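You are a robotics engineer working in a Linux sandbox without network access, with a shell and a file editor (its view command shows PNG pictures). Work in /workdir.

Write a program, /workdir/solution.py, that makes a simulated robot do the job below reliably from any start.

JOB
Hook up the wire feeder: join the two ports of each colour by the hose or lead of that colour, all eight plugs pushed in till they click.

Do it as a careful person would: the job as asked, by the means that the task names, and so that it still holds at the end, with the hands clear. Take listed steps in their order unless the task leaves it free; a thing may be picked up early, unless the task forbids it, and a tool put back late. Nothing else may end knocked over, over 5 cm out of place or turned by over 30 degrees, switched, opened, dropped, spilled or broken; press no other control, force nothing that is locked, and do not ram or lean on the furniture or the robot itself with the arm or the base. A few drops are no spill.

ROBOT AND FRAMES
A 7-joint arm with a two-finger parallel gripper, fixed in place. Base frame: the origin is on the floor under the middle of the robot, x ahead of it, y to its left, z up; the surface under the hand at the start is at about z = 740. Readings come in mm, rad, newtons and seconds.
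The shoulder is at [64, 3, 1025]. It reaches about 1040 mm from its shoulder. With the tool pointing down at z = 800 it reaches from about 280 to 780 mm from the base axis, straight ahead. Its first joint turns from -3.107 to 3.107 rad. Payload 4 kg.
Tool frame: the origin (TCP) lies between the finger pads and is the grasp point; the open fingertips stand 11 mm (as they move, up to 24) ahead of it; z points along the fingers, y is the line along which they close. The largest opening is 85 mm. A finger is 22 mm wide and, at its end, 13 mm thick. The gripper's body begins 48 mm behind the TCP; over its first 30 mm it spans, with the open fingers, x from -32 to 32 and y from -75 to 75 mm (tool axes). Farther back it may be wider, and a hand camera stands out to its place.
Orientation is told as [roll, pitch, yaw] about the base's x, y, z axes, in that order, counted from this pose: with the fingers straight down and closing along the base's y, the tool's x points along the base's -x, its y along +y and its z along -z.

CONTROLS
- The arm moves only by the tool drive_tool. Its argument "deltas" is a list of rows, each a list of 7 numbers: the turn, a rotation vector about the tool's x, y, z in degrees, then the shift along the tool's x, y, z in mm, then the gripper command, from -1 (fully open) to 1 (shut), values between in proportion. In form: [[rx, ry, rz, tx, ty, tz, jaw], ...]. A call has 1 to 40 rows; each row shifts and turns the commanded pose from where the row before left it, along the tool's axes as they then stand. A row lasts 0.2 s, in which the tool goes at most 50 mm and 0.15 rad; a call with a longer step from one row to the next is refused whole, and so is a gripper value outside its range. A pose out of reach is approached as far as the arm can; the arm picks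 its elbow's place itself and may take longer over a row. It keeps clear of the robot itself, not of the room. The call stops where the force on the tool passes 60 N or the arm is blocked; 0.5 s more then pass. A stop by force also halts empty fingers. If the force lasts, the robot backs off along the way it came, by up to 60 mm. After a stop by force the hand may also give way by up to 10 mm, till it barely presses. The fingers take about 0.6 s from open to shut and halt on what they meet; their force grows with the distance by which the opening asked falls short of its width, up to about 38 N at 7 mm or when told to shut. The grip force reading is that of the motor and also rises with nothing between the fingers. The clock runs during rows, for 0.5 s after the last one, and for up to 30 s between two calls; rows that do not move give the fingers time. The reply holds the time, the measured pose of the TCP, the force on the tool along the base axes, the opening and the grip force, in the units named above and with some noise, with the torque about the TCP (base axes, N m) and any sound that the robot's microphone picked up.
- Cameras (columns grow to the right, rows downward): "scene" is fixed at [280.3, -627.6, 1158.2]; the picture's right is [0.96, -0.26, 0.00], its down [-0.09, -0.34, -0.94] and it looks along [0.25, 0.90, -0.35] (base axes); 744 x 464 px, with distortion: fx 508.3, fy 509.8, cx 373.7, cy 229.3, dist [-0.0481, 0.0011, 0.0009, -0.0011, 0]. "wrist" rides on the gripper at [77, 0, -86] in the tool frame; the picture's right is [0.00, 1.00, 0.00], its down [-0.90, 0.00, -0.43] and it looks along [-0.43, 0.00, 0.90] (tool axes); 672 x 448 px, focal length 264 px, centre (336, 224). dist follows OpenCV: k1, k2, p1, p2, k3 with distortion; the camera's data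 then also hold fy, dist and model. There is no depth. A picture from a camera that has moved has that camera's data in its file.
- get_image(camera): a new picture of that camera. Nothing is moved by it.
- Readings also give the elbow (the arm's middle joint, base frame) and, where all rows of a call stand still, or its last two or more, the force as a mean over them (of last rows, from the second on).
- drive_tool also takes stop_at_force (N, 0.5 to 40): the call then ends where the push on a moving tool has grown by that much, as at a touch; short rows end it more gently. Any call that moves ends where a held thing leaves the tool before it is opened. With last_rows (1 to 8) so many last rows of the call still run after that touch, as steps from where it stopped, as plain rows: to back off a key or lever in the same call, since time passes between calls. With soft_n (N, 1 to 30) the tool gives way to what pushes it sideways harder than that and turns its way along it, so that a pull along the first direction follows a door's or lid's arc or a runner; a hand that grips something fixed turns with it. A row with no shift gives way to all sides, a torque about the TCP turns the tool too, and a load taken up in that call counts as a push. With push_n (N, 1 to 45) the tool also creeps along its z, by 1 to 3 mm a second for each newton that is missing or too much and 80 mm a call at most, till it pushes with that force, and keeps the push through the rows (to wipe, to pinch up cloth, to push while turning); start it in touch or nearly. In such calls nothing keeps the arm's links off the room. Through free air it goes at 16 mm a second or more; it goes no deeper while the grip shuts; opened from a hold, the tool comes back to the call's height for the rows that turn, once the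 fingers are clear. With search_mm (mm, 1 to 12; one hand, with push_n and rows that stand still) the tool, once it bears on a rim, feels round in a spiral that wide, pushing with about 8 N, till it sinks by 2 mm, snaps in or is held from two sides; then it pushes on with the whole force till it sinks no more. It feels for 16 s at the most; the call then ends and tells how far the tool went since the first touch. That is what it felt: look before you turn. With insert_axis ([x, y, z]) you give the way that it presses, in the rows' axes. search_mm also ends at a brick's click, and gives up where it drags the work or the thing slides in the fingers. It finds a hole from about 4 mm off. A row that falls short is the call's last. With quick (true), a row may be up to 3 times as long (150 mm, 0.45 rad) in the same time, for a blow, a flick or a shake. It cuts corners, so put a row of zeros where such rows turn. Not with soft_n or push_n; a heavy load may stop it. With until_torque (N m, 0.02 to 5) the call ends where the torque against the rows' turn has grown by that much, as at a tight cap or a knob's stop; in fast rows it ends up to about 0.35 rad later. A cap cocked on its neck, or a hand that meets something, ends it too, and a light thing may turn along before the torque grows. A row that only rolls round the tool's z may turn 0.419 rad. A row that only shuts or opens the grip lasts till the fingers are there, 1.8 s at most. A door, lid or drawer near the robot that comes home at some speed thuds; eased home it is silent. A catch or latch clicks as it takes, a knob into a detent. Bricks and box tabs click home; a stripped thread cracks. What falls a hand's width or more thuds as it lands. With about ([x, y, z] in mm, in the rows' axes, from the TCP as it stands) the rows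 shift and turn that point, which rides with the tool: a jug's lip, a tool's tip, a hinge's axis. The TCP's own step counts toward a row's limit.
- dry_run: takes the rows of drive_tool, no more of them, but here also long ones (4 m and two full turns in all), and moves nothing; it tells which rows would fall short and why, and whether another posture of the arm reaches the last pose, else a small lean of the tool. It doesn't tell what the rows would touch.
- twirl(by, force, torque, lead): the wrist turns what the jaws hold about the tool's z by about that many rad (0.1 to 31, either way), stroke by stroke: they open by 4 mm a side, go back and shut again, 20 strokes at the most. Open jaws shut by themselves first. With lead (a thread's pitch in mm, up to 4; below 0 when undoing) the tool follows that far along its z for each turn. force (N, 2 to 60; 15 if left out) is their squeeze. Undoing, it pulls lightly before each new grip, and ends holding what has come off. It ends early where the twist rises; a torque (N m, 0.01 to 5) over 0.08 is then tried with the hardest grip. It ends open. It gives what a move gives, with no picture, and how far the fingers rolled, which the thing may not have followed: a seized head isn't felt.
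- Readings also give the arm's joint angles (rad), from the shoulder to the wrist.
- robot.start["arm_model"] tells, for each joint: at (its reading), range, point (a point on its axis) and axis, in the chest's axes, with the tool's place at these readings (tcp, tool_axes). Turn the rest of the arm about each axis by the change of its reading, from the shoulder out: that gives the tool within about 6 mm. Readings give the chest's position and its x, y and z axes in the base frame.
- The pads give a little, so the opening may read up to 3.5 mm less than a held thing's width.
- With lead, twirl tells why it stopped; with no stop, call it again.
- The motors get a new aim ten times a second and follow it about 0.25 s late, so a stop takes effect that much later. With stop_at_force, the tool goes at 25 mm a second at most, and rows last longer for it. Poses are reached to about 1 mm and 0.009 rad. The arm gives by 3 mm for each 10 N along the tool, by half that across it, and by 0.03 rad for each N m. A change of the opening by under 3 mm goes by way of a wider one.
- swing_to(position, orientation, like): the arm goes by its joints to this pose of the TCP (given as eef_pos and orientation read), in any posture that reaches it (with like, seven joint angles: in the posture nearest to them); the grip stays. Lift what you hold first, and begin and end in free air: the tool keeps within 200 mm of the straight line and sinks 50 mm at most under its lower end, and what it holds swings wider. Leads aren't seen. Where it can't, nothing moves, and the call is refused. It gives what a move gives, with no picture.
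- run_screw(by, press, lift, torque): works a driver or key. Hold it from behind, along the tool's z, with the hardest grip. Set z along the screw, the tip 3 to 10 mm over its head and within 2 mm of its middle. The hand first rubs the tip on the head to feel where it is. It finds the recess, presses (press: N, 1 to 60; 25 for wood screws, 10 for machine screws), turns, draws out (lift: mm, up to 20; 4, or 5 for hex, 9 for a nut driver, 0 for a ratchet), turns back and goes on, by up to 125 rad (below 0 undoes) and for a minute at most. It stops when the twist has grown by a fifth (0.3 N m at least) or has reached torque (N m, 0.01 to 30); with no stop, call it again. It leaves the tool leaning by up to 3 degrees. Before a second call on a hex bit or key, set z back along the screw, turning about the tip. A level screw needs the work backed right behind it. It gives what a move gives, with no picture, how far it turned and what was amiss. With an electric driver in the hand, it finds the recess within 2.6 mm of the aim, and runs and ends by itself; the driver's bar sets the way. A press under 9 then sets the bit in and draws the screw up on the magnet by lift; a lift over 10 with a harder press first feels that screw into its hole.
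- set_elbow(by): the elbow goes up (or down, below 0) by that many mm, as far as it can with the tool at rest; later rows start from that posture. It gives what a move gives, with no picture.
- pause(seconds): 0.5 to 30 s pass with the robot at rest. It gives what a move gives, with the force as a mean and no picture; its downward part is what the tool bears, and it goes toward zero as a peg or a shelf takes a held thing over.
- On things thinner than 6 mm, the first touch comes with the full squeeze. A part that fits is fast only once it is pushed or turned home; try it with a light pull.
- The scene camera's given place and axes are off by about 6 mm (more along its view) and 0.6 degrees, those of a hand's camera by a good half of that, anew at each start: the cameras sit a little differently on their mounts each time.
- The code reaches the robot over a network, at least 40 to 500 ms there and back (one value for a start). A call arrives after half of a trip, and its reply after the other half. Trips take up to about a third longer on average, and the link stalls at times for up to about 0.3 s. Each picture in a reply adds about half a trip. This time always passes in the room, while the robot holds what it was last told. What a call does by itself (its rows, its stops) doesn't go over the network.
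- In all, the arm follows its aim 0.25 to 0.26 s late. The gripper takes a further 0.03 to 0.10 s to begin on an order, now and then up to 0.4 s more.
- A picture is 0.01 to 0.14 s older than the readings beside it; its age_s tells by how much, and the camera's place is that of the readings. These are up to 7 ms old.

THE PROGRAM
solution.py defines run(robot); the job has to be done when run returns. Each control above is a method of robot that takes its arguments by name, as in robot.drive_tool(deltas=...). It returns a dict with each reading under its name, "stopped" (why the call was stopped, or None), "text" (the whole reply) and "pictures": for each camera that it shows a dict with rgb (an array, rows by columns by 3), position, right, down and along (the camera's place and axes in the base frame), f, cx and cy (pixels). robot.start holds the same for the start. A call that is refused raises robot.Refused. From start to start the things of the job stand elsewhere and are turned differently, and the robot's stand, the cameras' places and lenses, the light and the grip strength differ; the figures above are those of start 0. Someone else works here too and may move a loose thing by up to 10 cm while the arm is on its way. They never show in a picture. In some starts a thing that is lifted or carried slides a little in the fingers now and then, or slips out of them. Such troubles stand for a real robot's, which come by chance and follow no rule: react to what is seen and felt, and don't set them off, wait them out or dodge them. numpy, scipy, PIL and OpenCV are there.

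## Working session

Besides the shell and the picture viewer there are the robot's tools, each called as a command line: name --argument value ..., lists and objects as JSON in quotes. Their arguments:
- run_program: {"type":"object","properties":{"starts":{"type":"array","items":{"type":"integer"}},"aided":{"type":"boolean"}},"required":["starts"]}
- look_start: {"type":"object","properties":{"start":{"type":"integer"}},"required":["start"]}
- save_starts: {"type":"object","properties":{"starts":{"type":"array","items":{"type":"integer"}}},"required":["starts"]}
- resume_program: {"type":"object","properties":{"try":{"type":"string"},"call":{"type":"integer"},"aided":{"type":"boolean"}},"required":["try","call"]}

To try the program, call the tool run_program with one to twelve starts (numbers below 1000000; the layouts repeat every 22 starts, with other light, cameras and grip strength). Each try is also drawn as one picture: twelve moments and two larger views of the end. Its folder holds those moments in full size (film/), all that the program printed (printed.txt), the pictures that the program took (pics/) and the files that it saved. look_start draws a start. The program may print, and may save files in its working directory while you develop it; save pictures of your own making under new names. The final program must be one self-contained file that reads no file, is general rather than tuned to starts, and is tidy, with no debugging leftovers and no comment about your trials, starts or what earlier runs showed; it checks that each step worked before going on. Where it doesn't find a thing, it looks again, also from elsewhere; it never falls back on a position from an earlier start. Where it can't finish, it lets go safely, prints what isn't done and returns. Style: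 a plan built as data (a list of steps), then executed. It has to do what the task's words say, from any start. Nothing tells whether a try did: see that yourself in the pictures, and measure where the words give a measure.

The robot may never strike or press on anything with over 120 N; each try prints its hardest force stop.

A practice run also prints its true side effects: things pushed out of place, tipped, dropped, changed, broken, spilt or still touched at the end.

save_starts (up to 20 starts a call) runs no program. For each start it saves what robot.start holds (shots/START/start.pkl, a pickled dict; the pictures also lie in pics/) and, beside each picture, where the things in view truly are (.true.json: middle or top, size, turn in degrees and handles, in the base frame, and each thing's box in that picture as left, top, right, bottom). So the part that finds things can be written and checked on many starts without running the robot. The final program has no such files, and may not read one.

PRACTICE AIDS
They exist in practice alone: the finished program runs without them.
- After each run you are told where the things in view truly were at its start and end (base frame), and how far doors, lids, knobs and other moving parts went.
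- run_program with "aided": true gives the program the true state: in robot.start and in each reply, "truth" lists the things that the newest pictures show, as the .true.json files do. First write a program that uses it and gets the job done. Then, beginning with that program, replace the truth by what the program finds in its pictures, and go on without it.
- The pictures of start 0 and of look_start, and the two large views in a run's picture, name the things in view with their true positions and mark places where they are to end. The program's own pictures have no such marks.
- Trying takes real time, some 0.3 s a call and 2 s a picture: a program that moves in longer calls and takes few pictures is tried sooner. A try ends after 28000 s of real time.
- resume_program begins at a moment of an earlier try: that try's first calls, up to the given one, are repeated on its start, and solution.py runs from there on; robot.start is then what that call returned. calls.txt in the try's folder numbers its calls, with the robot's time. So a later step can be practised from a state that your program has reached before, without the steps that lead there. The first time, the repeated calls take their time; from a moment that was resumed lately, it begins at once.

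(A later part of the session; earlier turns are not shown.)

```bash
cd /workdir && wc -l src/*.py && cat build.sh && cat src/00_head.py src/10_arm.py
```

```text
   67 src/00_head.py
  177 src/10_arm.py
   74 src/20_view.py
  142 src/30_panel.py
   94 src/40_plug.py
  155 src/50_chart.py
  246 src/55_planner.py
  415 src/60_job.py
   47 src/70_plan.py
 1417 total
#!/bin/bash
cd /workdir
if [ "$1" = final ]; then cat src/*.py > solution.py; else cat src/*.py dev/rec.py dev/harness.py $1 > solution.py; fi
python3 -c "import ast;ast.parse(open('solution.py').read())"; date
"""Hook up the wire feeder: join the two ports of each colour by the lead of that colour.

Lengths are in mm, angles in degrees and forces in N. Places are in the robot's base frame,
or in the panel's: s along the row of ports, d out from its face, z up from the floor.
"""
import functools
import itertools
from collections import namedtuple

import cv2
import numpy as np
from scipy import ndimage
from scipy.optimize import least_squares
from scipy.spatial import KDTree
from scipy.spatial.transform import Rotation

COLOURS = ("red", "green", "blue", "yellow")
UP = np.array([0.0, 0.0, 1.0])

# The equipment. A plug's place is the middle of its coloured barrel.
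BENCH_Z = 740.0
PORT_HEIGHT = 40.0
BLOCK_HEIGHT = 86.0
RING_RADIUS = 20.0
BARREL_RADIUS = 9.0
BARREL_HALF = 13.0
BOOT_END = 24.0
NOSE_END = 34.0
HOSE_RADIUS = 3.5
SEATED_D = 21.0
LEAD_LENGTH = {"red": 320.0, "green": 320.0, "blue": 380.0, "yellow": 380.0}


class Trouble(Exception):
    """A step did not work out. It may be tried again after a new look."""


def unit(vector):
    return np.asarray(vector, float) / np.linalg.norm(vector)


def distance(a, b):
    return np.linalg.norm(a - b, axis=-1)


def wrap(angle):
    return (angle + 180.0) % 360.0 - 180.0


def heading(yaw):
    """The level unit vector of a yaw."""
    return np.array([np.cos(np.radians(yaw)), np.sin(np.radians(yaw)), 0.0])


def yaw_of(vector):
    return float(np.degrees(np.arctan2(vector[1], vector[0])))


def at_height(point, z):
    return np.array([point[0], point[1], z])


def grid(*axes):
    """All points that have their coordinates from these lists."""
    return np.array(list(itertools.product(*axes)), float)


# ---------------------------------------------------------------------------------- the arm

TOOL_DOWN = np.diag([-1.0, 1.0, -1.0])
WIDE_OPEN = 85.0
UPPER_ARM = 421.0
FOREARM = 314.0
WRIST_LENGTH = 309.0
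WRIST_REACH = 720.0
INNER_REACH = 300.0
LEAST_BEND = 7.0
WINDING = (-142.0, 195.0)


class Pose(namedtuple("Pose", "at yaw tilt roll", defaults=(0.0,))):
    """A pose of the TCP. The camera trails behind the yaw; a tilt swings the fingers forward, a roll to the left.

    The yaw is not wrapped: it also tells how far the wrist is wound.
    """

    @property
    def axes(self):
        return Rotation.from_euler("yxz", [-self.tilt, self.roll, self.yaw], degrees=True).as_matrix() @ TOOL_DOWN

    def shifted(self, by):
        return self._replace(at=self.at + by)

    def towards(self, other, share):
        return Pose(*(a + (b - a) * share for a, b in zip(self, other)))


def fingertip(width):
    """How far the fingertips stand ahead of the TCP. They swing forward as they close."""
    return float(np.sqrt(57.5 ** 2 - (width / 2 - 5.5) ** 2)) - 33.0


@functools.cache
def hand_points(width):
    """Points on the outside of the hand, in the tool's axes, with the fingers that far open."""
    behind = np.arange(2.0, 175.0, 6.0)
    pad = width / 2
    depth = np.interp(behind, [0, 34, 40, 70, 72, 104, 108], [11, 11, 19, 19, 32, 32, 55])
    breadth = np.interp(behind, [0, 34, 48, 58, 92, 108], [pad + 13, pad + 19, pad + 34, pad + 34, 68, 72])
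    rims = [[(min(x, 15), y, z), (0, y, z), (x, min(y, pad + 20), z), (x, 0, z)]
            for x, y, z in zip(depth, breadth, fingertip(width) - behind)]
    quarter = np.vstack(rims)
    half = np.vstack([quarter, quarter * [-1, 1, 1], grid((60, 85, 110), (0, 25), (-75, -100, -125))])
    return np.vstack([half, half * [1, -1, 1]])


class Arm:
    """Turns poses into rows for drive_tool and keeps the newest readings."""

    def __init__(self, robot):
        self.robot = robot
        self.width = WIDE_OPEN
        self.yaw = 0.0
        self.shoulder = np.add(robot.start["chest position"], robot.start["arm_model"]["point"][0]) * [1, 1, 0]
        self.shoulder[2] = robot.start["chest position"][2]
        self.note(robot.start)

    def note(self, reply, aim=None):
        """Takes in a reply; aim is the pose that the call was to end at."""
        self.reply = reply
        self.at = np.array(reply["eef_pos"], float)
        turn = Rotation.from_euler("xyz", reply["orientation"])
        self.axes = turn.as_matrix() @ TOOL_DOWN
        pitch, self.roll, yaw = turn.as_euler("yxz", degrees=True)
        near = self.yaw if aim is None else aim.yaw
        self.yaw, self.tilt = near + wrap(yaw - near), -pitch
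        self.aim_at, self.aim_axes = self.at, self.axes
        if aim is not None and not reply["stopped"] and np.linalg.norm(aim.at - self.at) < 10:
            # The commanded pose cannot be read: it lies between the one asked and the one reached.
            half = Rotation.from_matrix(aim.axes @ self.axes.T).as_rotvec() / 2
            self.aim_at = (aim.at + self.at) / 2
            self.aim_axes = Rotation.from_rotvec(half).as_matrix() @ self.axes
        return reply

    @property
    def pose(self):
        return Pose(self.at, self.yaw, self.tilt, self.roll)

    @property
    def opening(self):
        return self.reply["opening"]

    @property
    def force(self):
        return np.array(self.reply.get("mean force", self.reply["force"]), float)

    @property
    def clicked(self):
        return bool(self.reply.get("heard"))

    @property
    def jaw(self):
        return 1.0 - 2.0 * self.width / WIDE_OPEN

    def reaches(self, pose):
        """Tells whether the wrist gets there, can be wound that far, and stays bent so that it does not flip."""
        fingers = pose.axes[:, 2]
        wrist = pose.at - WRIST_LENGTH * fingers - self.shoulder
        span = np.linalg.norm(wrist)
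        if span > WRIST_REACH or np.hypot(*pose.at[:2]) < INNER_REACH:
            return False
        forearm = np.arccos(min(1.0, (span ** 2 + FOREARM ** 2 - UPPER_ARM ** 2) / (2 * span * FOREARM)))
        return (np.degrees(np.arccos(fingers @ wrist / span) - forearm) > LEAST_BEND
                and WINDING[0] < pose.yaw - yaw_of(pose.at - self.shoulder) < WINDING[1])

    @property
    def turned_over(self):
        return self.reply["joint angles"][5] < 0

    def wound(self, at, yaw):
        """A yaw as the wrist has to be wound for it at a place."""
        middle = yaw_of(at - self.shoulder) + np.mean(WINDING)
        return middle + wrap(yaw - middle)

    def still(self, count=1):
        return [[0.0] * 6 + [self.jaw]] * count

    def rows(self, poses):
        at, axes, rows = self.aim_at, self.aim_axes, []
        for pose in poses:
            turn = Rotation.from_matrix(axes.T @ pose.axes).as_rotvec(degrees=True)
            rows.append([float(value) for value in (*turn, *(axes.T @ (pose.at - at)), self.jaw)])
            at, axes = pose.at, pose.axes
        return rows

    def between(self, way, step, turn):
        """The poses of a way, one for each row."""
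        poses, last = [], self.pose
        for pose in way:
            turned = np.linalg.norm(np.subtract(pose[1:], last[1:]))
            count = int(max(np.linalg.norm(pose.at - last.at) / step, turned / turn)) + 1
            poses += [last.towards(pose, (index + 1) / count) for index in range(count)]
            last = pose
        return poses

    def move(self, *way, step=38.0, turn=6.5, guard=None):
        """Goes along the poses. With guard it stops at that much force. Tells whether it arrived."""
        poses = self.between(way, step, turn)
        options = {"stop_at_force": guard} if guard else {}
        while poses:
            count = max(1, sum(abs(pose.yaw - self.yaw) < 170 for pose in poses[:39]))
            part, poses = poses[:count], poses[count:]
            self.note(self.robot.drive_tool(deltas=self.rows(part) + self.still(), **options), part[-1])
            if self.reply["stopped"] or np.linalg.norm(self.at - part[-1].at) > 15:
                return False
        return True

    def go(self, *way, **options):
        """A move that has to arrive."""
        if not self.move(*way, **options):
            raise Trouble("the arm was stopped on its way" if self.reply["stopped"] else "the arm fell short")

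    def settle(self, pose):
        """Takes up what is left of the way to a pose."""
        for _ in range(3):
            if distance(self.at, pose.at) > 0.7:
                self.go(pose)

    def grip(self, width):
        self.width = width
        self.note(self.robot.drive_tool(deltas=self.still()))

    def swing(self, pose, like):
        orientation = Rotation.from_matrix(pose.axes @ TOOL_DOWN).as_euler("xyz")
        self.yaw = pose.yaw
        self.note(self.robot.swing_to(position=pose.at.tolist(), orientation=orientation.tolist(), like=like))


# The hand camera has to trail the fingers, and there the wrist's last joint is at its stop
# unless the wrist is turned over. That is done from a pose with the wrist nearly straight.
STRAIGHT_WRIST = (Pose(np.array([560.0, 100.0, 1170.0]), 10.0, 57.0), [0.8, -0.15, 0.55, 2.0, 0.55, 0.28, 2.55])
HOME = (Pose(np.array([480.0, 200.0, 1050.0]), 10.0, 10.0), [-0.23, 0.45, -1.07, 1.53, -2.6, -1.27, -0.73])
```

```bash
cd /workdir && cat src/20_view.py src/30_panel.py src/40_plug.py
```

```text
# ------------------------------------------------------------------------------ the pictures

# For each colour: the middle and half width of its hues, and its least saturation.
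HUES = {"red": (0, 18, 0.42), "green": (137, 27, 0.38), "blue": (221, 16, 0.50), "yellow": (53, 13, 0.54)}
# For each colour: a mix of red, green and blue that is high on it and low on all that is near it.
CONTRAST = {"red": (1.0, -1.0, 0.0), "green": (-1.0, 1.0, 0.0), "blue": (-0.5, -0.5, 1.0), "yellow": (0.5, 0.7, -1.5)}


class View:
    """A picture of the hand camera. The mount corrects the camera's shift, turn and focal length."""

    def __init__(self, picture, mount, opening):
        self.rgb, self.opening = picture["rgb"], opening
        self.centre = np.array([picture["cx"], picture["cy"]], float)
        axes = np.column_stack([picture[name] for name in ("right", "down", "along")])
        self.given = (np.array(picture["position"], float), Rotation.from_matrix(axes).as_matrix(), picture["f"])
        self.remount(mount)
        hsv = cv2.cvtColor(cv2.GaussianBlur(self.rgb.astype(np.float32), (0, 0), 0.6), cv2.COLOR_RGB2HSV)
        hue, saturation, self.value = hsv[..., 0], hsv[..., 1], hsv[..., 2]
        self.masks = {colour: (np.abs(wrap(hue - middle)) < half) & (saturation > least) & (self.value > 35)
                      for colour, (middle, half, least) in HUES.items()}
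        self.black = self.value < 0.45 * np.percentile(self.value, 65)
        self.wood = (hue > 20) & (hue < 85) & (saturation > 0.08) & (saturation < 0.5) & (self.value > 45)

    def remount(self, mount):
        at, axes, focal = self.given
        self.at = at + axes @ mount[:3]
        self.axes = axes @ Rotation.from_rotvec(mount[3:6], degrees=True).as_matrix()
        self.focal = focal + mount[6]

    def project(self, points):
        local = (points - self.at) @ self.axes
        return self.centre + self.focal * local[..., :2] / np.maximum(local[..., 2:], 1.0)

    def cast(self, pixels, origin, normal):
        """Where the pixels' rays meet a plane."""
        flat = (np.asarray(pixels, float) - self.centre) / self.focal
        rays = np.concatenate([flat, np.ones_like(flat[..., :1])], -1) @ self.axes.T
        return self.at + rays * (((origin - self.at) @ normal) / (rays @ normal))[..., None]

    def clear(self, pixels):
        """Tells for each pixel whether it is in the picture and not on the hand."""
        across, row = np.abs(pixels[..., 0] - self.centre[0]), pixels[..., 1]
        below = row - self.centre[1] - 18 - 0.15 * self.opening
        finger = (below > 0) & (across > 0.97 * self.opening - 6) & (across < 1.15 * self.opening + 40 + 1.6 * below)
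        return (across < self.centre[0] - 4) & (row > 3) & (below < 90) & ~finger

    def chroma(self, colour):
        """The contrast of a colour with light and shade taken out."""
        return 250 * self.contrast(colour) / (cv2.GaussianBlur(self.rgb.sum(2, np.float32), (0, 0), 0.7) + 40)

    def contrast(self, colour):
        return cv2.GaussianBlur(self.rgb.astype(np.float32) @ np.float32(CONTRAST[colour]), (0, 0), 0.7)


def sample(image, pixels):
    return ndimage.map_coordinates(image, [pixels[..., 1], pixels[..., 0]], output=float, order=1, cval=0.0)


def find_edges(image, pixels, outward, reach):
    """For each pixel, the place within reach along its normal where the image falls most steeply.

    Gives the places and how far the image falls there (0 where there is no edge).
    """
    offsets = np.arange(-reach - 1.0, reach + 1.01, 0.5)
    profiles = sample(image, pixels[:, None] + outward[:, None] * offsets[:, None])
    fall = profiles[:, :-4] - profiles[:, 4:]
    each, best = np.arange(len(pixels)), fall.argmax(1)
    inner = np.clip(best, 1, fall.shape[1] - 2)
    before, peak, after = (fall[each, inner + shift] for shift in (-1, 0, 1))
    fine = np.clip((before - after) / np.minimum(2 * (before - 2 * peak + after), -1e-6), -1, 1)
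    return pixels + outward * (offsets[inner + 2] + 0.5 * fine)[:, None], np.where(best == inner, peak, 0.0)


# --------------------------------------------------------------------------------- the panel

class Port:
    def __init__(self, colour, at):
        self.colour, self.at, self.taken = colour, at, False


class Panel:
    """The face that holds the ports. Its yaw is the way a plug goes in."""

    def __init__(self, yaw, ports):
        self.yaw, self.inward, self.along = yaw, heading(yaw), heading(yaw + 90)
        self.ports = sorted(ports, key=lambda port: port.at @ self.along)
        self.origin = at_height(np.mean([port.at for port in ports], 0), 0.0)
        self.bench_z = self.ports[0].at[2] - PORT_HEIGHT
        self.ends = (self.s(self.ports[0].at) - 40.0, self.s(self.ports[-1].at) + 40.0)

    def place(self, s, d, z):
        s, d, z = (np.asarray(value, float)[..., None] for value in (s, d, z))
        return self.origin + s * self.along - d * self.inward + z * UP

    def s(self, points):
        return (points - self.origin) @ self.along

    def d(self, points):
        return (self.origin - points) @ self.inward

    def clearance(self, pose, width):
        """How far the hand stays from the port blocks, the machines behind them and the seated plugs."""
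        points = pose.at + hand_points(width) @ pose.axes.T
        s, d, height = self.s(points), self.d(points), points[:, 2] - self.bench_z
        beside = np.maximum(self.ends[0] - s, s - self.ends[1])
        gaps = [np.max([beside, d, height - BLOCK_HEIGHT], 0), np.max([beside, d + 20, height - 270], 0)]
        for port in self.ports:
            radius, length = (10.0, SEATED_D + BOOT_END) if port.taken else (13.0, 3.0)
            gaps.append(np.maximum(np.hypot(s - self.s(port.at), height - PORT_HEIGHT) - radius, d - length))
        return float(np.min(gaps))

    def ports_of(self, colour, taken=(False, True)):
        return [port for port in self.ports if port.colour == colour and port.taken in taken]


def find_rings(view):
    """The ports that a view shows: coloured rings of the right size on a dark ground."""
    rings = []
    for colour, mask in view.masks.items():
        for outline in cv2.findContours(mask.astype(np.uint8), cv2.RETR_EXTERNAL, cv2.CHAIN_APPROX_NONE)[0]:
            hull = cv2.convexHull(outline)
            if len(hull) < 7:
                continue
            centre, sizes, angle = cv2.fitEllipse(hull)
            if not 0 < min(sizes) <= max(sizes) < 300:
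                continue
            at = view.cast(centre, (BENCH_Z + PORT_HEIGHT) * UP, UP)
            depth = (at - view.at) @ view.axes[:, 2]
            if not 0.8 < max(sizes) * depth / view.focal / (2 * RING_RADIUS) < 1.35:
                continue
            turns = np.linspace(0, 2 * np.pi, 32, endpoint=False)
            spokes = np.column_stack([np.cos(turns), np.sin(turns)]) * sizes / 2
            spokes = spokes @ np.array([heading(angle)[:2], heading(angle + 90)[:2]])
            inside, rim = (sample(mask, centre + spokes * share) for share in (0.45, 0.85))
            ground = np.percentile(sample(view.value, centre + spokes * 1.25), 70)
            if (inside.mean() < 0.25 and rim.mean() > 0.55
                    and ground < 0.7 * np.median(sample(view.value, centre + spokes * 0.85))):
                rings.append(Port(colour, at))
    return rings


def row_of(views):
    """The panel that most of the rings in these views line up on, or None."""
    groups = []
    for ring in (ring for view in views for ring in find_rings(view)):
        for group in groups:
            if group[0].colour == ring.colour and np.linalg.norm(group[0].at - ring.at) < 25:
                group.append(ring)
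                break
        else:
            groups.append([ring])
    ports = [Port(group[0].colour, np.median([ring.at for ring in group], 0)) for group in groups]
    lines = [[port for port in ports if abs((port.at - a.at) @ np.cross(unit(b.at - a.at), UP)) < 12]
             for a, b in itertools.combinations(ports, 2) if np.linalg.norm(b.at - a.at) > 100]
    ports = max(lines, key=len, default=[])
    if len(ports) < 4:
        return None
    points = np.array([port.at for port in ports])
    inward = np.cross(np.linalg.svd(points - points.mean(0))[2][0], UP)
    return Panel(yaw_of(inward * np.sign(inward @ points.mean(0))), ports)


def ring_edges(view, panel, port, reach):
    """Pixels on the outer edge of a port's ring; none unless nearly all of it is in view."""
    turns = np.linspace(0, 2 * np.pi, 40, endpoint=False)
    spokes = np.outer(np.cos(turns), panel.along) + np.outer(np.sin(turns), UP)
    pixels = view.project(port.at + RING_RADIUS * spokes)
    tangents = np.roll(pixels, -1, 0) - np.roll(pixels, 1, 0)
    outward = tangents[:, ::-1] * [1, -1] / np.linalg.norm(tangents, axis=1)[:, None]
    outward *= np.sign(np.sum(outward * (pixels - pixels.mean(0))))
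    edges, falls = find_edges(view.contrast(port.colour), pixels, outward, reach)
    good = (falls > max(8.0, 0.4 * np.median(falls))) & view.clear(edges)
    return edges[good] if good.mean() > 0.8 else edges[:0]


def calibrate(views, panel, mount, reaches):
    """Fits the ports and the camera's mount together to the rings in all views.

    Gives the panel, the mount and the remaining misfit in pixels.
    """
    for reach in reaches:
        edges = [[(view, ring_edges(view, panel, port, reach)) for view in views] for port in panel.ports]
        edges = [[(view, pixels) for view, pixels in sightings if len(pixels)] for sightings in edges]
        ports = [port for port, sightings in zip(panel.ports, edges) if sightings]
        if len(ports) < 4:
            raise Trouble("too few ports are in sight")
        panel = Panel(panel.yaw, ports)
        seen = [(view, index, pixels) for index, sightings in enumerate(filter(None, edges))
                for view, pixels in sightings]

        def unpack(values):
            yaw, origin = panel.yaw + values[7], panel.origin + values[8] * panel.inward
            return Panel(yaw, [Port(port.colour, origin + s * heading(yaw + 90) + values[9] * UP)
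                               for port, s in zip(panel.ports, values[12:])])

        def misfit(values):
            fitted = unpack(values)
            for view in views:
                view.remount(values[:7])
            parts = [values[:7] / [4, 4, 4, 0.4, 0.4, 0.4, 1.0], values[11:12]]
            for view, index, pixels in seen:
                centre = fitted.ports[index].at
                spokes = view.cast(pixels, centre, fitted.inward) - centre
                lengths = np.linalg.norm(spokes, axis=1)
                gaps = np.linalg.norm(pixels - view.project(centre + spokes * (values[10] / lengths)[:, None]), axis=1)
                parts.append(gaps * np.sign(lengths - values[10]) - values[11])
            return np.concatenate(parts)

        start = [*mount, 0, 0, panel.ports[0].at[2], RING_RADIUS, 0, *(panel.s(port.at) for port in panel.ports)]
        fit = least_squares(misfit, start, loss="soft_l1", f_scale=0.4, x_scale="jac", max_nfev=30)
        misfit(fit.x)
        panel, mount = unpack(fit.x), fit.x[:7]
    return panel, mount, float(np.median(np.abs(fit.fun)))


# --------------------------------------------------------------------------------- the plugs

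class Plug(namedtuple("Plug", "colour at yaw pitch")):
    """A plug. Its nose points along the yaw, and upward by the pitch."""

    @property
    def axes(self):
        return Rotation.from_euler("yz", [-self.pitch, self.yaw], degrees=True).as_matrix()

    def changed(self, by):
        """Shifted along its own axes by the first three values; the last two add to yaw and pitch."""
        return Plug(self.colour, self.at + self.axes @ by[:3], self.yaw + by[3], self.pitch + by[4])


def plug_outline(view, plug):
    """The points of a plug, in its own axes, where a view sees its colour end; and their normals in the picture."""
    eye = (view.at - plug.at) @ plug.axes
    facing = np.degrees(np.arctan2(eye[2], eye[1]))
    grazing = np.degrees(np.arccos(min(BARREL_RADIUS / np.hypot(*eye[1:]), 1.0)))
    forward, parts = np.array([1.0, 0.0, 0.0]), []

    def spoke(turn):
        return np.roll(heading(facing + turn), 1)

    def arc(x, radius, turns, out, flare=0.0):
        parts.extend((x * forward + radius * spoke(turn), spoke(turn + 90), out * forward + flare * spoke(turn))
                     for turn in turns)

    for turn in (-grazing, grazing):
        parts.extend((x * forward + BARREL_RADIUS * spoke(turn), forward, spoke(turn)) for x in np.linspace(-10, 10, 9))
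    arc(BARREL_HALF, BARREL_RADIUS, np.linspace(-50, 50, 9), 1.0)
    arc(-BOOT_END, 3.2, np.linspace(-35, 35, 4), 1.0)
    if eye[0] < -BARREL_HALF - 10:
        arc(-BARREL_HALF, 5.2, np.linspace(-50, 50, 6), -1.0)
        arc(-BARREL_HALF + 0.7, BARREL_RADIUS - 0.3, (-130, -118, -106, 106, 118, 130), -1.0, 1.0)
    else:
        arc(-BARREL_HALF + 0.7, BARREL_RADIUS - 0.3, np.linspace(-50, 50, 9), -1.0)
    points, tangents, outs = (np.array(column) for column in zip(*parts))
    pixels, ahead, outside = (view.project(plug.at + (points + step) @ plug.axes.T) for step in (0, tangents, outs))
    normals = (ahead - pixels)[:, ::-1] * [1, -1] / np.maximum(distance(ahead, pixels), 1e-6)[:, None]
    return points, normals * np.sign(np.sum(normals * (outside - pixels), 1))[:, None]


def fit_plug(views, guess, spread, start=None):
    """Fits a plug to its outline in the views. The spread tells how far it may be off the guess.

    Gives the plug and the share of the outline that the pictures bear out.
    """
    change = np.zeros(5) if start is None else np.array(start, float)
    for reach, kind in ((7.0, View.chroma), (4.0, View.chroma), (2.5, View.contrast), (2.0, View.contrast)):
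        plug, seen, count = guess.changed(change), [], 0
        for view in views:
            points, normals = plug_outline(view, plug)
            pixels = view.project(plug.at + points @ plug.axes.T)
            edges, falls = find_edges(kind(view, plug.colour), pixels, normals, reach)
            good = falls > 6.0
            seen.append((view, points[good], normals[good], edges[good]))
            count += len(points)

        def misfit(values):
            moved = guess.changed(values)
            axes = moved.axes
            gaps = [np.sum(normals * (edges - view.project(moved.at + points @ axes.T)), 1)
                    for view, points, normals, edges in seen]
            return np.concatenate([0.7 * values / spread, *gaps])

        fit = least_squares(misfit, change, loss="soft_l1", f_scale=0.6, max_nfev=12)
        change = fit.x
    return guess.changed(change), float(np.sum(np.abs(fit.fun[5:]) < 1.2) / count)


def seated_plug(panel, port, proud=0.0):
    return Plug(port.colour, port.at - (SEATED_D + proud) * panel.inward, panel.yaw, 0.0)


def nearest_view(views, at):
    return min(views, key=lambda view: (not view.clear(view.project(at)), distance(view.at, at)))


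def shows_plug(views, panel, port):
    """Tells whether a barrel of a port's colour stands out of it."""
    plug = seated_plug(panel, port)
    view = nearest_view(views, plug.at)
    marks = plug.at + grid((-9, -6, -3), (-4, 0, 4), (BARREL_RADIUS - 1,)) @ plug.axes.T
    return sample(view.masks[port.colour], view.project(marks)).mean() > 0.25


def stands_proud(views, panel, port):
    """How far the plug in a port stands out of its seat."""
    plug, spread = seated_plug(panel, port), np.array([10.0, 0.7, 0.7, 2.0, 2.0])
    fits = [fit_plug([nearest_view(views, plug.at)], plug, spread, [x, 0, 0, 0, 0]) for x in (0, -6, -12)]
    return panel.d(max(fits, key=lambda fit: fit[1])[0].at) - SEATED_D
```

```bash
cd /workdir && cat src/50_chart.py src/55_planner.py
```

```text
# --------------------------------------------------------------------------------- the bench

CELL = 1.5
CHART_CORNER = np.array([-720.0, -130.0])
CHART_SIZE = np.array([1440.0, 530.0])

# What a plug looks like from above: groups of points in its own axes, and what its colour and black on them count.
PLUG_PATTERN = ((grid(np.linspace(-11, 11, 7), (-6.5, -3, 0, 3, 6.5)), 1.0, 0.0),
                (grid(np.linspace(-11, 11, 7), (-12.5, 12.5)), -0.7, 0.0),
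                (grid((19, 22, 25), (-6.5, 0, 6.5)), -0.5, 0.0),
                (grid((16, 18, 20), (-1.5, 1.5)), 0.0, -0.4),
                (grid((-16, -18, -20), (-1.5, 1.5)), 0.0, 0.4),
                (grid((-20, -23, -26), (-8, 8)), -0.4, 0.0),
                (grid((-29, -32, -35, -38), (-1, 1)), 0.4, 0.0))

Spot = namedtuple("Spot", "at yaw")


class Chart:
    """What lies on the bench, as seen from straight above. Each cell is taken from its steepest view."""

    def __init__(self, panel, views):
        self.panel, self.z = panel, panel.bench_z + BARREL_RADIUS
        s, d = np.meshgrid(*(np.arange(low, low + size, CELL) for low, size in zip(CHART_CORNER, CHART_SIZE)))
        self.points = panel.place(s, d, self.z)
        layers = {name: np.zeros(s.shape, bool) for name in (*COLOURS, "wood", "black")}
        steepest = np.full(s.shape, 0.55)
        for view in views:
            pixels = view.project(self.points)
            steep = (view.at[2] - self.z) / distance(self.points, view.at)
            at_face = s + (panel.s(view.at) - s) * np.clip(-d / np.maximum(panel.d(view.at) - d, 1.0), 0, 1)
            hidden = (d < 4) & (np.maximum(s, at_face) > panel.ends[0]) & (np.minimum(s, at_face) < panel.ends[1])
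            better = (steep > steepest) & view.clear(pixels) & ~hidden
            steepest[better] = steep[better]
            for name, mask in {**view.masks, "wood": view.wood, "black": view.black}.items():
                layers[name][better] = sample(mask, pixels[better]) > 0.5
        self.inland, self.black = self.find_bench(layers["wood"]), layers["black"]
        self.layers = {colour: self.without_specks(layers[colour] & (self.inland > 0)) for colour in COLOURS}
        self.plugs = {colour: self.find_plugs(colour) for colour in COLOURS if colour != "yellow"}
        for plug in sum(self.plugs.values(), []):
            # A brass nose looks yellow.
            self.layers["yellow"] &= ~self.stroke(plug, BARREL_HALF + 6, NOSE_END - 4, BARREL_RADIUS + 3)
        self.plugs["yellow"] = self.find_plugs("yellow")
        self.loops, self.room = self.find_loops(), {}

    def cells(self, points):
        return (np.stack([self.panel.s(points), self.panel.d(points)], -1) - CHART_CORNER) / CELL

    def read(self, image, points):
        return sample(image, self.cells(np.atleast_2d(points)))

    def stroke(self, plug, start, end, radius):
        """The cells near a stretch of a plug's axis."""
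        ends = self.cells(plug.at + np.outer([start, end], heading(plug.yaw))).round().astype(int).tolist()
        return cv2.line(np.zeros(self.inland.shape, np.uint8), *map(tuple, ends), 1, int(2 * radius / CELL)) > 0

    @staticmethod
    def thickness(mask):
        """For each cell of a mask, how far it is from the nearest one outside."""
        return CELL * cv2.distanceTransform(mask.astype(np.uint8), cv2.DIST_L2, cv2.DIST_MASK_PRECISE)

    @staticmethod
    def without_specks(mask):
        labels, _ = ndimage.label(mask)
        return mask & (np.bincount(labels.ravel())[labels] * CELL ** 2 > 40)

    def find_bench(self, wood):
        """For each cell, how far it is inside the bench's edge."""
        labels, count = ndimage.label(self.without_specks(ndimage.binary_opening(wood, iterations=2)))
        bench = np.zeros(wood.shape, np.uint8)
        if count:
            joined, _ = ndimage.label(self.thickness(labels == 0) < 14)
            cells = np.argwhere((joined == np.bincount(joined[labels > 0]).argmax()) & (labels > 0))
            cv2.fillConvexPoly(bench, cv2.convexHull(cells[:, ::-1].astype(np.int32)), 1)
        return self.thickness(bench)

    def find_plugs(self, colour):
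        """The loose plugs of a colour, the clearest first."""
        mask = self.layers[colour]
        coloured, black = (cv2.GaussianBlur(layer.astype(np.float32), (0, 0), 0.8) for layer in (mask, self.black))
        labels, count = ndimage.label(self.thickness(mask) > 6.6)
        trials = grid(np.arange(-6, 6.1, 1.5), (-1.5, 0, 1.5), np.radians(np.arange(0, 360, 6)))
        found = []
        for label in range(1, count + 1):
            middle = np.argwhere(labels == label).mean(0)[::-1]
            turns = np.exp(1j * trials[:, 2:])
            centres = complex(*middle) + (trials[:, :1] + 1j * trials[:, 1:2]) * turns / CELL
            scores = np.zeros(len(trials))
            for points, in_colour, in_black in PLUG_PATTERN:
                cells = centres + turns * (points @ [1, 1j]) / CELL
                image = in_colour * coloured + in_black * black
                scores += sample(image, np.stack([cells.real, cells.imag], -1)).mean(1)
            best = scores.argmax()
            s, d = CHART_CORNER + CELL * np.array([centres[best, 0].real, centres[best, 0].imag])
            plug = Plug(colour, self.panel.place(s, d, self.z), self.panel.yaw + 90 + np.degrees(trials[best, 2]), 0.0)
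            seated = any(abs(s - self.panel.s(port.at)) < 30 and d < 40 for port in self.panel.ports_of(colour, [True]))
            if scores[best] > 0.85 and not seated:
                found.append((scores[best], plug))
        found.sort(key=lambda entry: -entry[0])
        return [plug for _, plug in found[:len(self.panel.ports_of(colour, [False]))]]

    def find_loops(self):
        """The cells within the loops of the leads that are in both their ports."""
        loops = np.zeros(self.inland.shape, np.uint8)
        for colour, mask in self.layers.items():
            if mask.any() and not self.panel.ports_of(colour, [False]):
                labels, _ = ndimage.label(mask)
                cells = np.argwhere(mask & (np.bincount(labels.ravel())[labels] * CELL ** 2 > 150))
                if len(cells):
                    cv2.fillConvexPoly(loops, cv2.convexHull(cells[:, ::-1].astype(np.int32)), 1)
        return loops

    def spots(self, colour):
        """Places along the hose of a colour, away from its plugs, with the way it runs there."""
        mask = self.layers[colour]
        thickness = self.thickness(mask)
        hose = self.points[mask]
        spots = []
        for point in self.points[mask & (thickness == ndimage.maximum_filter(thickness, 3))]:
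            if (any(distance(point, spot.at) < 10 for spot in spots)
                    or any(distance(point, plug.at) < BOOT_END + 12 for plug in self.plugs[colour])):
                continue
            near = hose[distance(hose, point) < 15]
            _, spreads, axes = np.linalg.svd(near - near.mean(0), full_matrices=False)
            if len(near) > 28 and spreads[0] > 2.2 * spreads[1]:
                spots.append(Spot(at_height(near.mean(0), self.panel.bench_z + HOSE_RADIUS), yaw_of(axes[0])))
        return spots

    def whole_lead(self, colour):
        """The cells of a lead, with its pieces joined where something hides it."""
        labels, count = ndimage.label(self.layers[colour])
        pieces = [np.argwhere(labels == label)[:, ::-1] for label in range(1, count + 1)]
        lead, joined = self.layers[colour].astype(np.uint8), pieces[:1]
        del pieces[:1]
        while pieces:
            tree = KDTree(np.vstack(joined))
            links = [tree.query(piece) for piece in pieces]
            index = int(np.argmin([lengths.min() for lengths, _ in links]))
            (lengths, others), piece = links[index], pieces.pop(index)
            if CELL * lengths.min() < 130:
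                ends = (piece[lengths.argmin()], tree.data[others[lengths.argmin()]])
                cv2.line(lead, *(tuple(map(int, end)) for end in ends), 1, int(2 * HOSE_RADIUS / CELL))
            joined.append(piece)
        return lead > 0

    def gaps(self, colour, points):
        """How far these points stay from the leads of the other colours, and from their plugs alone."""
        if colour not in self.room:
            others = [other for other in COLOURS if other != colour]
            plugs = np.zeros(self.inland.shape, bool)
            for plug in (plug for other in others for plug in self.plugs[other]):
                plugs |= self.stroke(plug, -BOOT_END, NOSE_END - 3, 4.0) | self.stroke(plug, 0, BARREL_HALF, 8.5)
            leads = np.any([plugs, *(self.whole_lead(other) for other in others)], 0)
            self.room[colour] = (self.thickness(~leads), self.thickness(~plugs))
        return [float(self.read(room, points).min()) for room in self.room[colour]]
# -------------------------------------------------------------------- choosing the next move

PLUG_OPENING = 28.0
HOSE_OPENING = 22.0
HOVER = 55.0 * UP
TILTS = (12.0, 22.0, 5.0, 30.0)
RAKE_TILT = 20.0
# Where it is cramped the hand stands off to the left or right: how far, how much wider it opens, how far it leans.
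STANCES = ((0.0, 0.0, 0.0), (4.0, -2.0, 0.0), (-4.0, -2.0, 0.0), (17.0, 30.0, 0.0), (-17.0, 30.0, 0.0))
LEANING_STANCES = ((17.0, 30.0, -8.0), (-17.0, 30.0, 8.0))
# The costs of moves are reckoned in mm of detour.
PERCH_COST = 120.0
CRAMPED_COST = 200.0
LOOSEN_COST = 450.0
RETRY_COST = 200.0

Grip = namedtuple("Grip", "pose width")
Move = namedtuple("Move", "cost action at arguments goal", defaults=(None,))


def footprint(grip):
    """The patch of the bench under and between the open fingers."""
    pose, half = grip.pose, grip.width / 2 + 12
    marks = grid((-11, 0, 11), np.linspace(-half, half, 13))
    return pose.at + 18 * pose.axes[:, 2] + marks @ np.array([heading(pose.yaw), heading(pose.yaw + 90)])


def on_bench(panel, pose, width):
    """The grip that has a pose's place between the fingers and their tips on the bench."""
    axes = pose.axes
    lowest = np.abs(axes[2]) @ [11, width / 2 + 13, fingertip(width)]
    return Grip(pose.shifted(axes[:, 2] * (panel.bench_z + lowest - pose.at[2]) / axes[2, 2]), width)


class Planner:
    """Chooses grips and moves from a chart of the bench and from the moves that were tried before."""

    def __init__(self, arm, chart, tried):
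        self.arm, self.chart, self.panel, self.tried = arm, chart, chart.panel, tried

    def repeats(self, action, at, within=30.0):
        return sum(name == action and distance(place, at) < within for name, place in self.tried)

    def move(self, cost, action, at, *arguments, goal=None):
        return Move(cost + RETRY_COST * self.repeats(action, at), action, at, arguments, goal)

    def next_move(self, colour):
        """The best move toward getting a plug of a lead in, or None."""
        moves = self.takes(colour)
        if all(move.cost > LOOSEN_COST for move in moves):
            moves += self.loosenings(colour)
        return min(moves, key=lambda move: move.cost, default=None)

    # Grips.

    def can_set_down(self, grip, room=2.0):
        return (self.arm.reaches(grip.pose) and self.arm.reaches(grip.pose.shifted(HOVER))
                and self.panel.clearance(grip.pose, grip.width) > room)

    def grips(self, at, yaw, opening, stances=STANCES):
        """The grips on something on the bench, with the hand along a yaw, for which it has reach and room."""
        for (aside, wider, roll), tilt in itertools.product(stances, TILTS):
            pose = Pose(at + aside * heading(yaw + 90), self.arm.wound(at, yaw), tilt, roll)
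            grip = on_bench(self.panel, pose, opening + wider)
            if self.can_set_down(grip):
                yield grip

    def plug_grips(self, plug):
        """The grips on a plug; those that nearly graze the panel come last."""
        return sorted(self.grips(plug.at, plug.yaw, PLUG_OPENING, STANCES + LEANING_STANCES), key=self.grazes)

    def grazes(self, grip):
        return self.panel.clearance(*grip) < 5.0

    def free_grip(self, colour, grips):
        """The first of these grips whose fingers come down on the bare bench, or None."""
        return next((grip for grip in grips if self.chart.gaps(colour, footprint(grip))[0] > 2.5), None)

    def plug_grip(self, plug):
        """A grip on a plug, or None; and whether its fingers will perch on another hose."""
        grips = self.plug_grips(plug)
        grip = self.free_grip(plug.colour, grips)
        if grip:
            return grip, False
        return next((grip for grip in grips if grip.width <= PLUG_OPENING
                     and self.chart.gaps(plug.colour, footprint(grip))[1] > 2.5), None), True

    def bare_place(self, colour, grip):
        """The shortest shift of a grip that has its fingers over the bare bench, or None."""
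        seated = self.panel.ports_of(colour, [True])
        steps = np.arange(-80.0, 81.0, 8.0)
        for by in sorted(grid(steps, steps, [0.0]), key=np.linalg.norm):
            there = Grip(grip.pose.shifted(by)._replace(roll=0.0), PLUG_OPENING)
            if (all(distance(there.pose.at, port.at) < distance(grip.pose.at, port.at) + 5 for port in seated)
                    and self.chart.gaps(colour, footprint(there))[0] > 10
                    and self.chart.read(self.chart.inland, there.pose.at)[0] > 35 and self.can_set_down(there, 5.0)):
                return by
        return None

    # Taking a plug to its port.

    def resting_place(self, port, side, length, radius=145.0, bend=90.0):
        """Where a lead runs, that far from its plug in a port, when it bends to one side and then goes straight."""
        turn = min(np.radians(bend), max(0.0, length - BOOT_END) / radius)
        straight = max(0.0, length - BOOT_END - radius * turn)
        s = self.panel.s(port.at) + side * (radius * (1 - np.cos(turn)) + straight * np.sin(turn))
        d = SEATED_D + BOOT_END + radius * np.sin(turn) + straight * np.cos(turn)
        at = self.panel.place(s, d, self.panel.bench_z + HOSE_RADIUS)
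        return Spot(at, self.panel.yaw + 180 - side * np.degrees(turn))

    def open_side(self, colour):
        """For a lead that is in one port, the way along the panel to its other port."""
        (taken,), (empty,) = (self.panel.ports_of(colour, [state]) for state in (True, False))
        return np.sign(self.panel.s(empty.at) - self.panel.s(taken.at))

    def port_for(self, plug):
        """The port for a plug, and its cost. It is better to pull a lead along than to push it."""
        panel, ports = self.panel, self.panel.ports_of(plug.colour, [False])
        if len(ports) == 1:
            return ports[0], 0.0
        ends = [other.at for other in self.chart.plugs[plug.colour] if other is not plug]
        tail = panel.s(ends[0] if ends else plug.at - LEAD_LENGTH[plug.colour] * heading(plug.yaw))
        side = 1 if tail > panel.s(plug.at) else -1
        port = ports[0] if side > 0 else ports[1]
        rest = panel.s(self.resting_place(port, side, LEAD_LENGTH[plug.colour]).at)
        return port, 0.5 * max(0.0, side * (rest - tail)) + 100 * (panel.ends[0] < rest < panel.ends[1])

    def winds_true(self, plug):
        """Tells whether the wrist can turn a plug to face the panel without putting a loop in its lead."""
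        turn = self.arm.wound(plug.at, plug.yaw) - self.panel.yaw
        if self.panel.ports_of(plug.colour, [True]):
            return -60 < self.open_side(plug.colour) * turn < 190
        return abs(turn) < 170

    def takes(self, colour):
        moves = []
        for plug in self.chart.plugs[colour]:
            (grip, perched), (port, cost) = self.plug_grip(plug), self.port_for(plug)
            if grip and self.winds_true(plug) and self.chart.read(self.chart.inland, plug.at)[0] > 15:
                cost += PERCH_COST * perched + CRAMPED_COST * (grip.pose.roll != 0 or self.grazes(grip))
                moves.append(self.move(cost, "plug_in", plug.at, plug, port))
        return moves

    def depth_of(self, colour):
        """How far from the panel a lead lies."""
        return np.mean([self.panel.d(spot.at) for spot in self.chart.spots(colour)] or [0.0])

    # Moving a lead so that a plug of it can be taken.

    def loosenings(self, colour):
        def cost(plug):
            return self.port_for(plug)[1] + max(0.0, 3 * (distance(plug.at, self.arm.shoulder) - 750))

        plug = min(self.chart.plugs[colour], key=cost, default=None)
        return self.shifts(colour, plug) + (self.rakes(plug) if plug else [])

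    def crowding(self, colour, place):
        """How bad a place is for a plug: near other leads, the bench's edge or the machines, out of reach, or tried."""
        grip = on_bench(self.panel, Pose(place.at, self.arm.wound(place.at, place.yaw), TILTS[0]), PLUG_OPENING)
        gap = self.chart.gaps(colour, footprint(grip))[0]
        cost = 4 * max(0.0, 25 - gap) + 10 * max(0.0, 8 - gap)
        cost += 3 * max(0.0, 15 - self.chart.gaps(colour, place.at + NOSE_END * heading(place.yaw))[0])
        cost += 3 * max(0.0, 75 - self.chart.read(self.chart.inland, place.at)[0])
        cost += 4 * max(0.0, 35 - self.panel.clearance(*grip))
        cost += RETRY_COST * (self.repeats("plug_in", place.at) + self.repeats("lay", place.at, 20.0) / 2)
        return cost + 300 * (not self.arm.reaches(grip.pose.shifted(2 * HOVER)))

    def curves(self, port):
        """The ways in which a lead may lie from its port: cost, place of its end, radius and bend; the best first."""
        curves = []
        for radius, bend in grid(np.arange(80, 181, 20), (70, 90, 105, 120)):
            end = self.resting_place(port, self.open_side(port.colour), LEAD_LENGTH[port.colour], radius, bend)
            cost = self.crowding(port.colour, end) + 0.2 * abs(radius - 130) + abs(bend - 90)
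            curves.append((cost, end, radius, bend))
        return sorted(curves, key=lambda entry: entry[0])[:12]

    def clearings(self, colour, end):
        """Places for the end of a loose lead, about parallel to the panel, and their costs; the best first."""
        parallel = self.panel.yaw + 90 * np.sign(wrap(end.yaw - self.panel.yaw))
        turn = wrap(parallel - end.yaw)
        yaw = end.yaw + turn - np.clip(turn, -15, 15)
        places = []
        for along, across in grid(np.arange(-60, 161, 20), np.arange(-120, 121, 15)):
            place = Spot(end.at + along * heading(yaw) + across * heading(yaw + 90), yaw)
            if np.hypot(along, across) > 25:
                places.append((self.crowding(colour, place) + 0.2 * np.hypot(along, across) + max(0.0, -along), place))
        return sorted(places, key=lambda entry: entry[0])[:12]

    def shifts(self, colour, plug):
        """Moves that take a lead by its hose to a better place."""
        panel, seated = self.panel, self.panel.ports_of(colour, [True])
        spots = [spot for spot in self.chart.spots(colour) if self.chart.read(self.chart.inland, spot.at)[0] > 25
                 and all(distance(spot.at, port.at) > 85 for port in seated)]
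        if not spots:
            return []
        if plug:
            end = Spot(plug.at, plug.yaw)
        elif seated:
            end = max(spots, key=lambda spot: distance(spot.at, seated[0].at))
        else:
            end = min(spots, key=lambda spot: distance(spot.at, self.arm.shoulder))
        places, moves = self.curves(seated[0]) if seated else self.clearings(colour, end), []
        for spot, half in itertools.product(spots, (0, 180)):
            grip = self.free_grip(colour, self.grips(spot.at, spot.yaw + half, HOSE_OPENING))
            for cost, place, *curve in places if grip else []:
                at, turn = self.curved(seated[0], spot, plug, *curve) if seated else self.moved(spot, end, place)
                there = on_bench(panel, Pose(at, grip.pose.yaw + turn, grip.pose.tilt), HOSE_OPENING)
                if distance(at, spot.at) > 20 and self.can_set_down(there, 5.0):
                    cost += LOOSEN_COST + distance(spot.at, end.at) + abs(grip.width - HOSE_OPENING)
                    cost += PERCH_COST * (self.free_grip(colour, [there]) is None)
                    moves.append(self.move(cost, "shift", spot.at, colour, spot, grip, there.pose, goal=place.at))
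        return moves

    def curved(self, port, spot, plug, *curve):
        """Where a spot of a lead goes, and how far it turns, to lie in a curve from its port."""
        length = chord = distance(spot.at, port.at) - SEATED_D
        onward = spot.at - port.at
        if plug:
            length = min(LEAD_LENGTH[port.colour] - distance(spot.at, plug.at), 1.3 * chord)
            onward = plug.at - spot.at if distance(spot.at, plug.at) < 150 else onward
        goal, away = self.resting_place(port, self.open_side(port.colour), length, *curve), self.panel.yaw + 180
        yaw = spot.yaw + 180 * (heading(spot.yaw) @ onward < 0)
        return goal.at, wrap(goal.yaw - away) - wrap(yaw - away)

    @staticmethod
    def moved(spot, end, place):
        """Where a spot of a lead goes, and how far it turns, for the lead's end to come to a place."""
        turn = place.yaw - end.yaw
        return place.at + Rotation.from_euler("z", turn, degrees=True).apply(spot.at - end.at), turn

    def rakes(self, plug):
        """Moves that draw a loose lead out from the panel with the shut fingers."""
        panel, moves = self.panel, []
        if panel.d(plug.at) > 60:
            return []
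        for at, thickness in [(plug.at, 14.0)] + [(spot.at, 8.0) for spot in self.chart.spots(plug.colour)]:
            for spare in (6.0, 3.0, 0.0):
                behind = at_height(at + (thickness + spare + 11) * panel.inward, panel.bench_z + 4)
                grip = on_bench(panel, Pose(behind, panel.yaw, RAKE_TILT), 0.0)
                if panel.d(at) < 70 and self.can_set_down(grip, 1.0):
                    cost = LOOSEN_COST + distance(at, plug.at) + 130 - 5 * spare
                    moves.append(self.move(cost, "rake", at, at, grip))
                    break
        return moves
```

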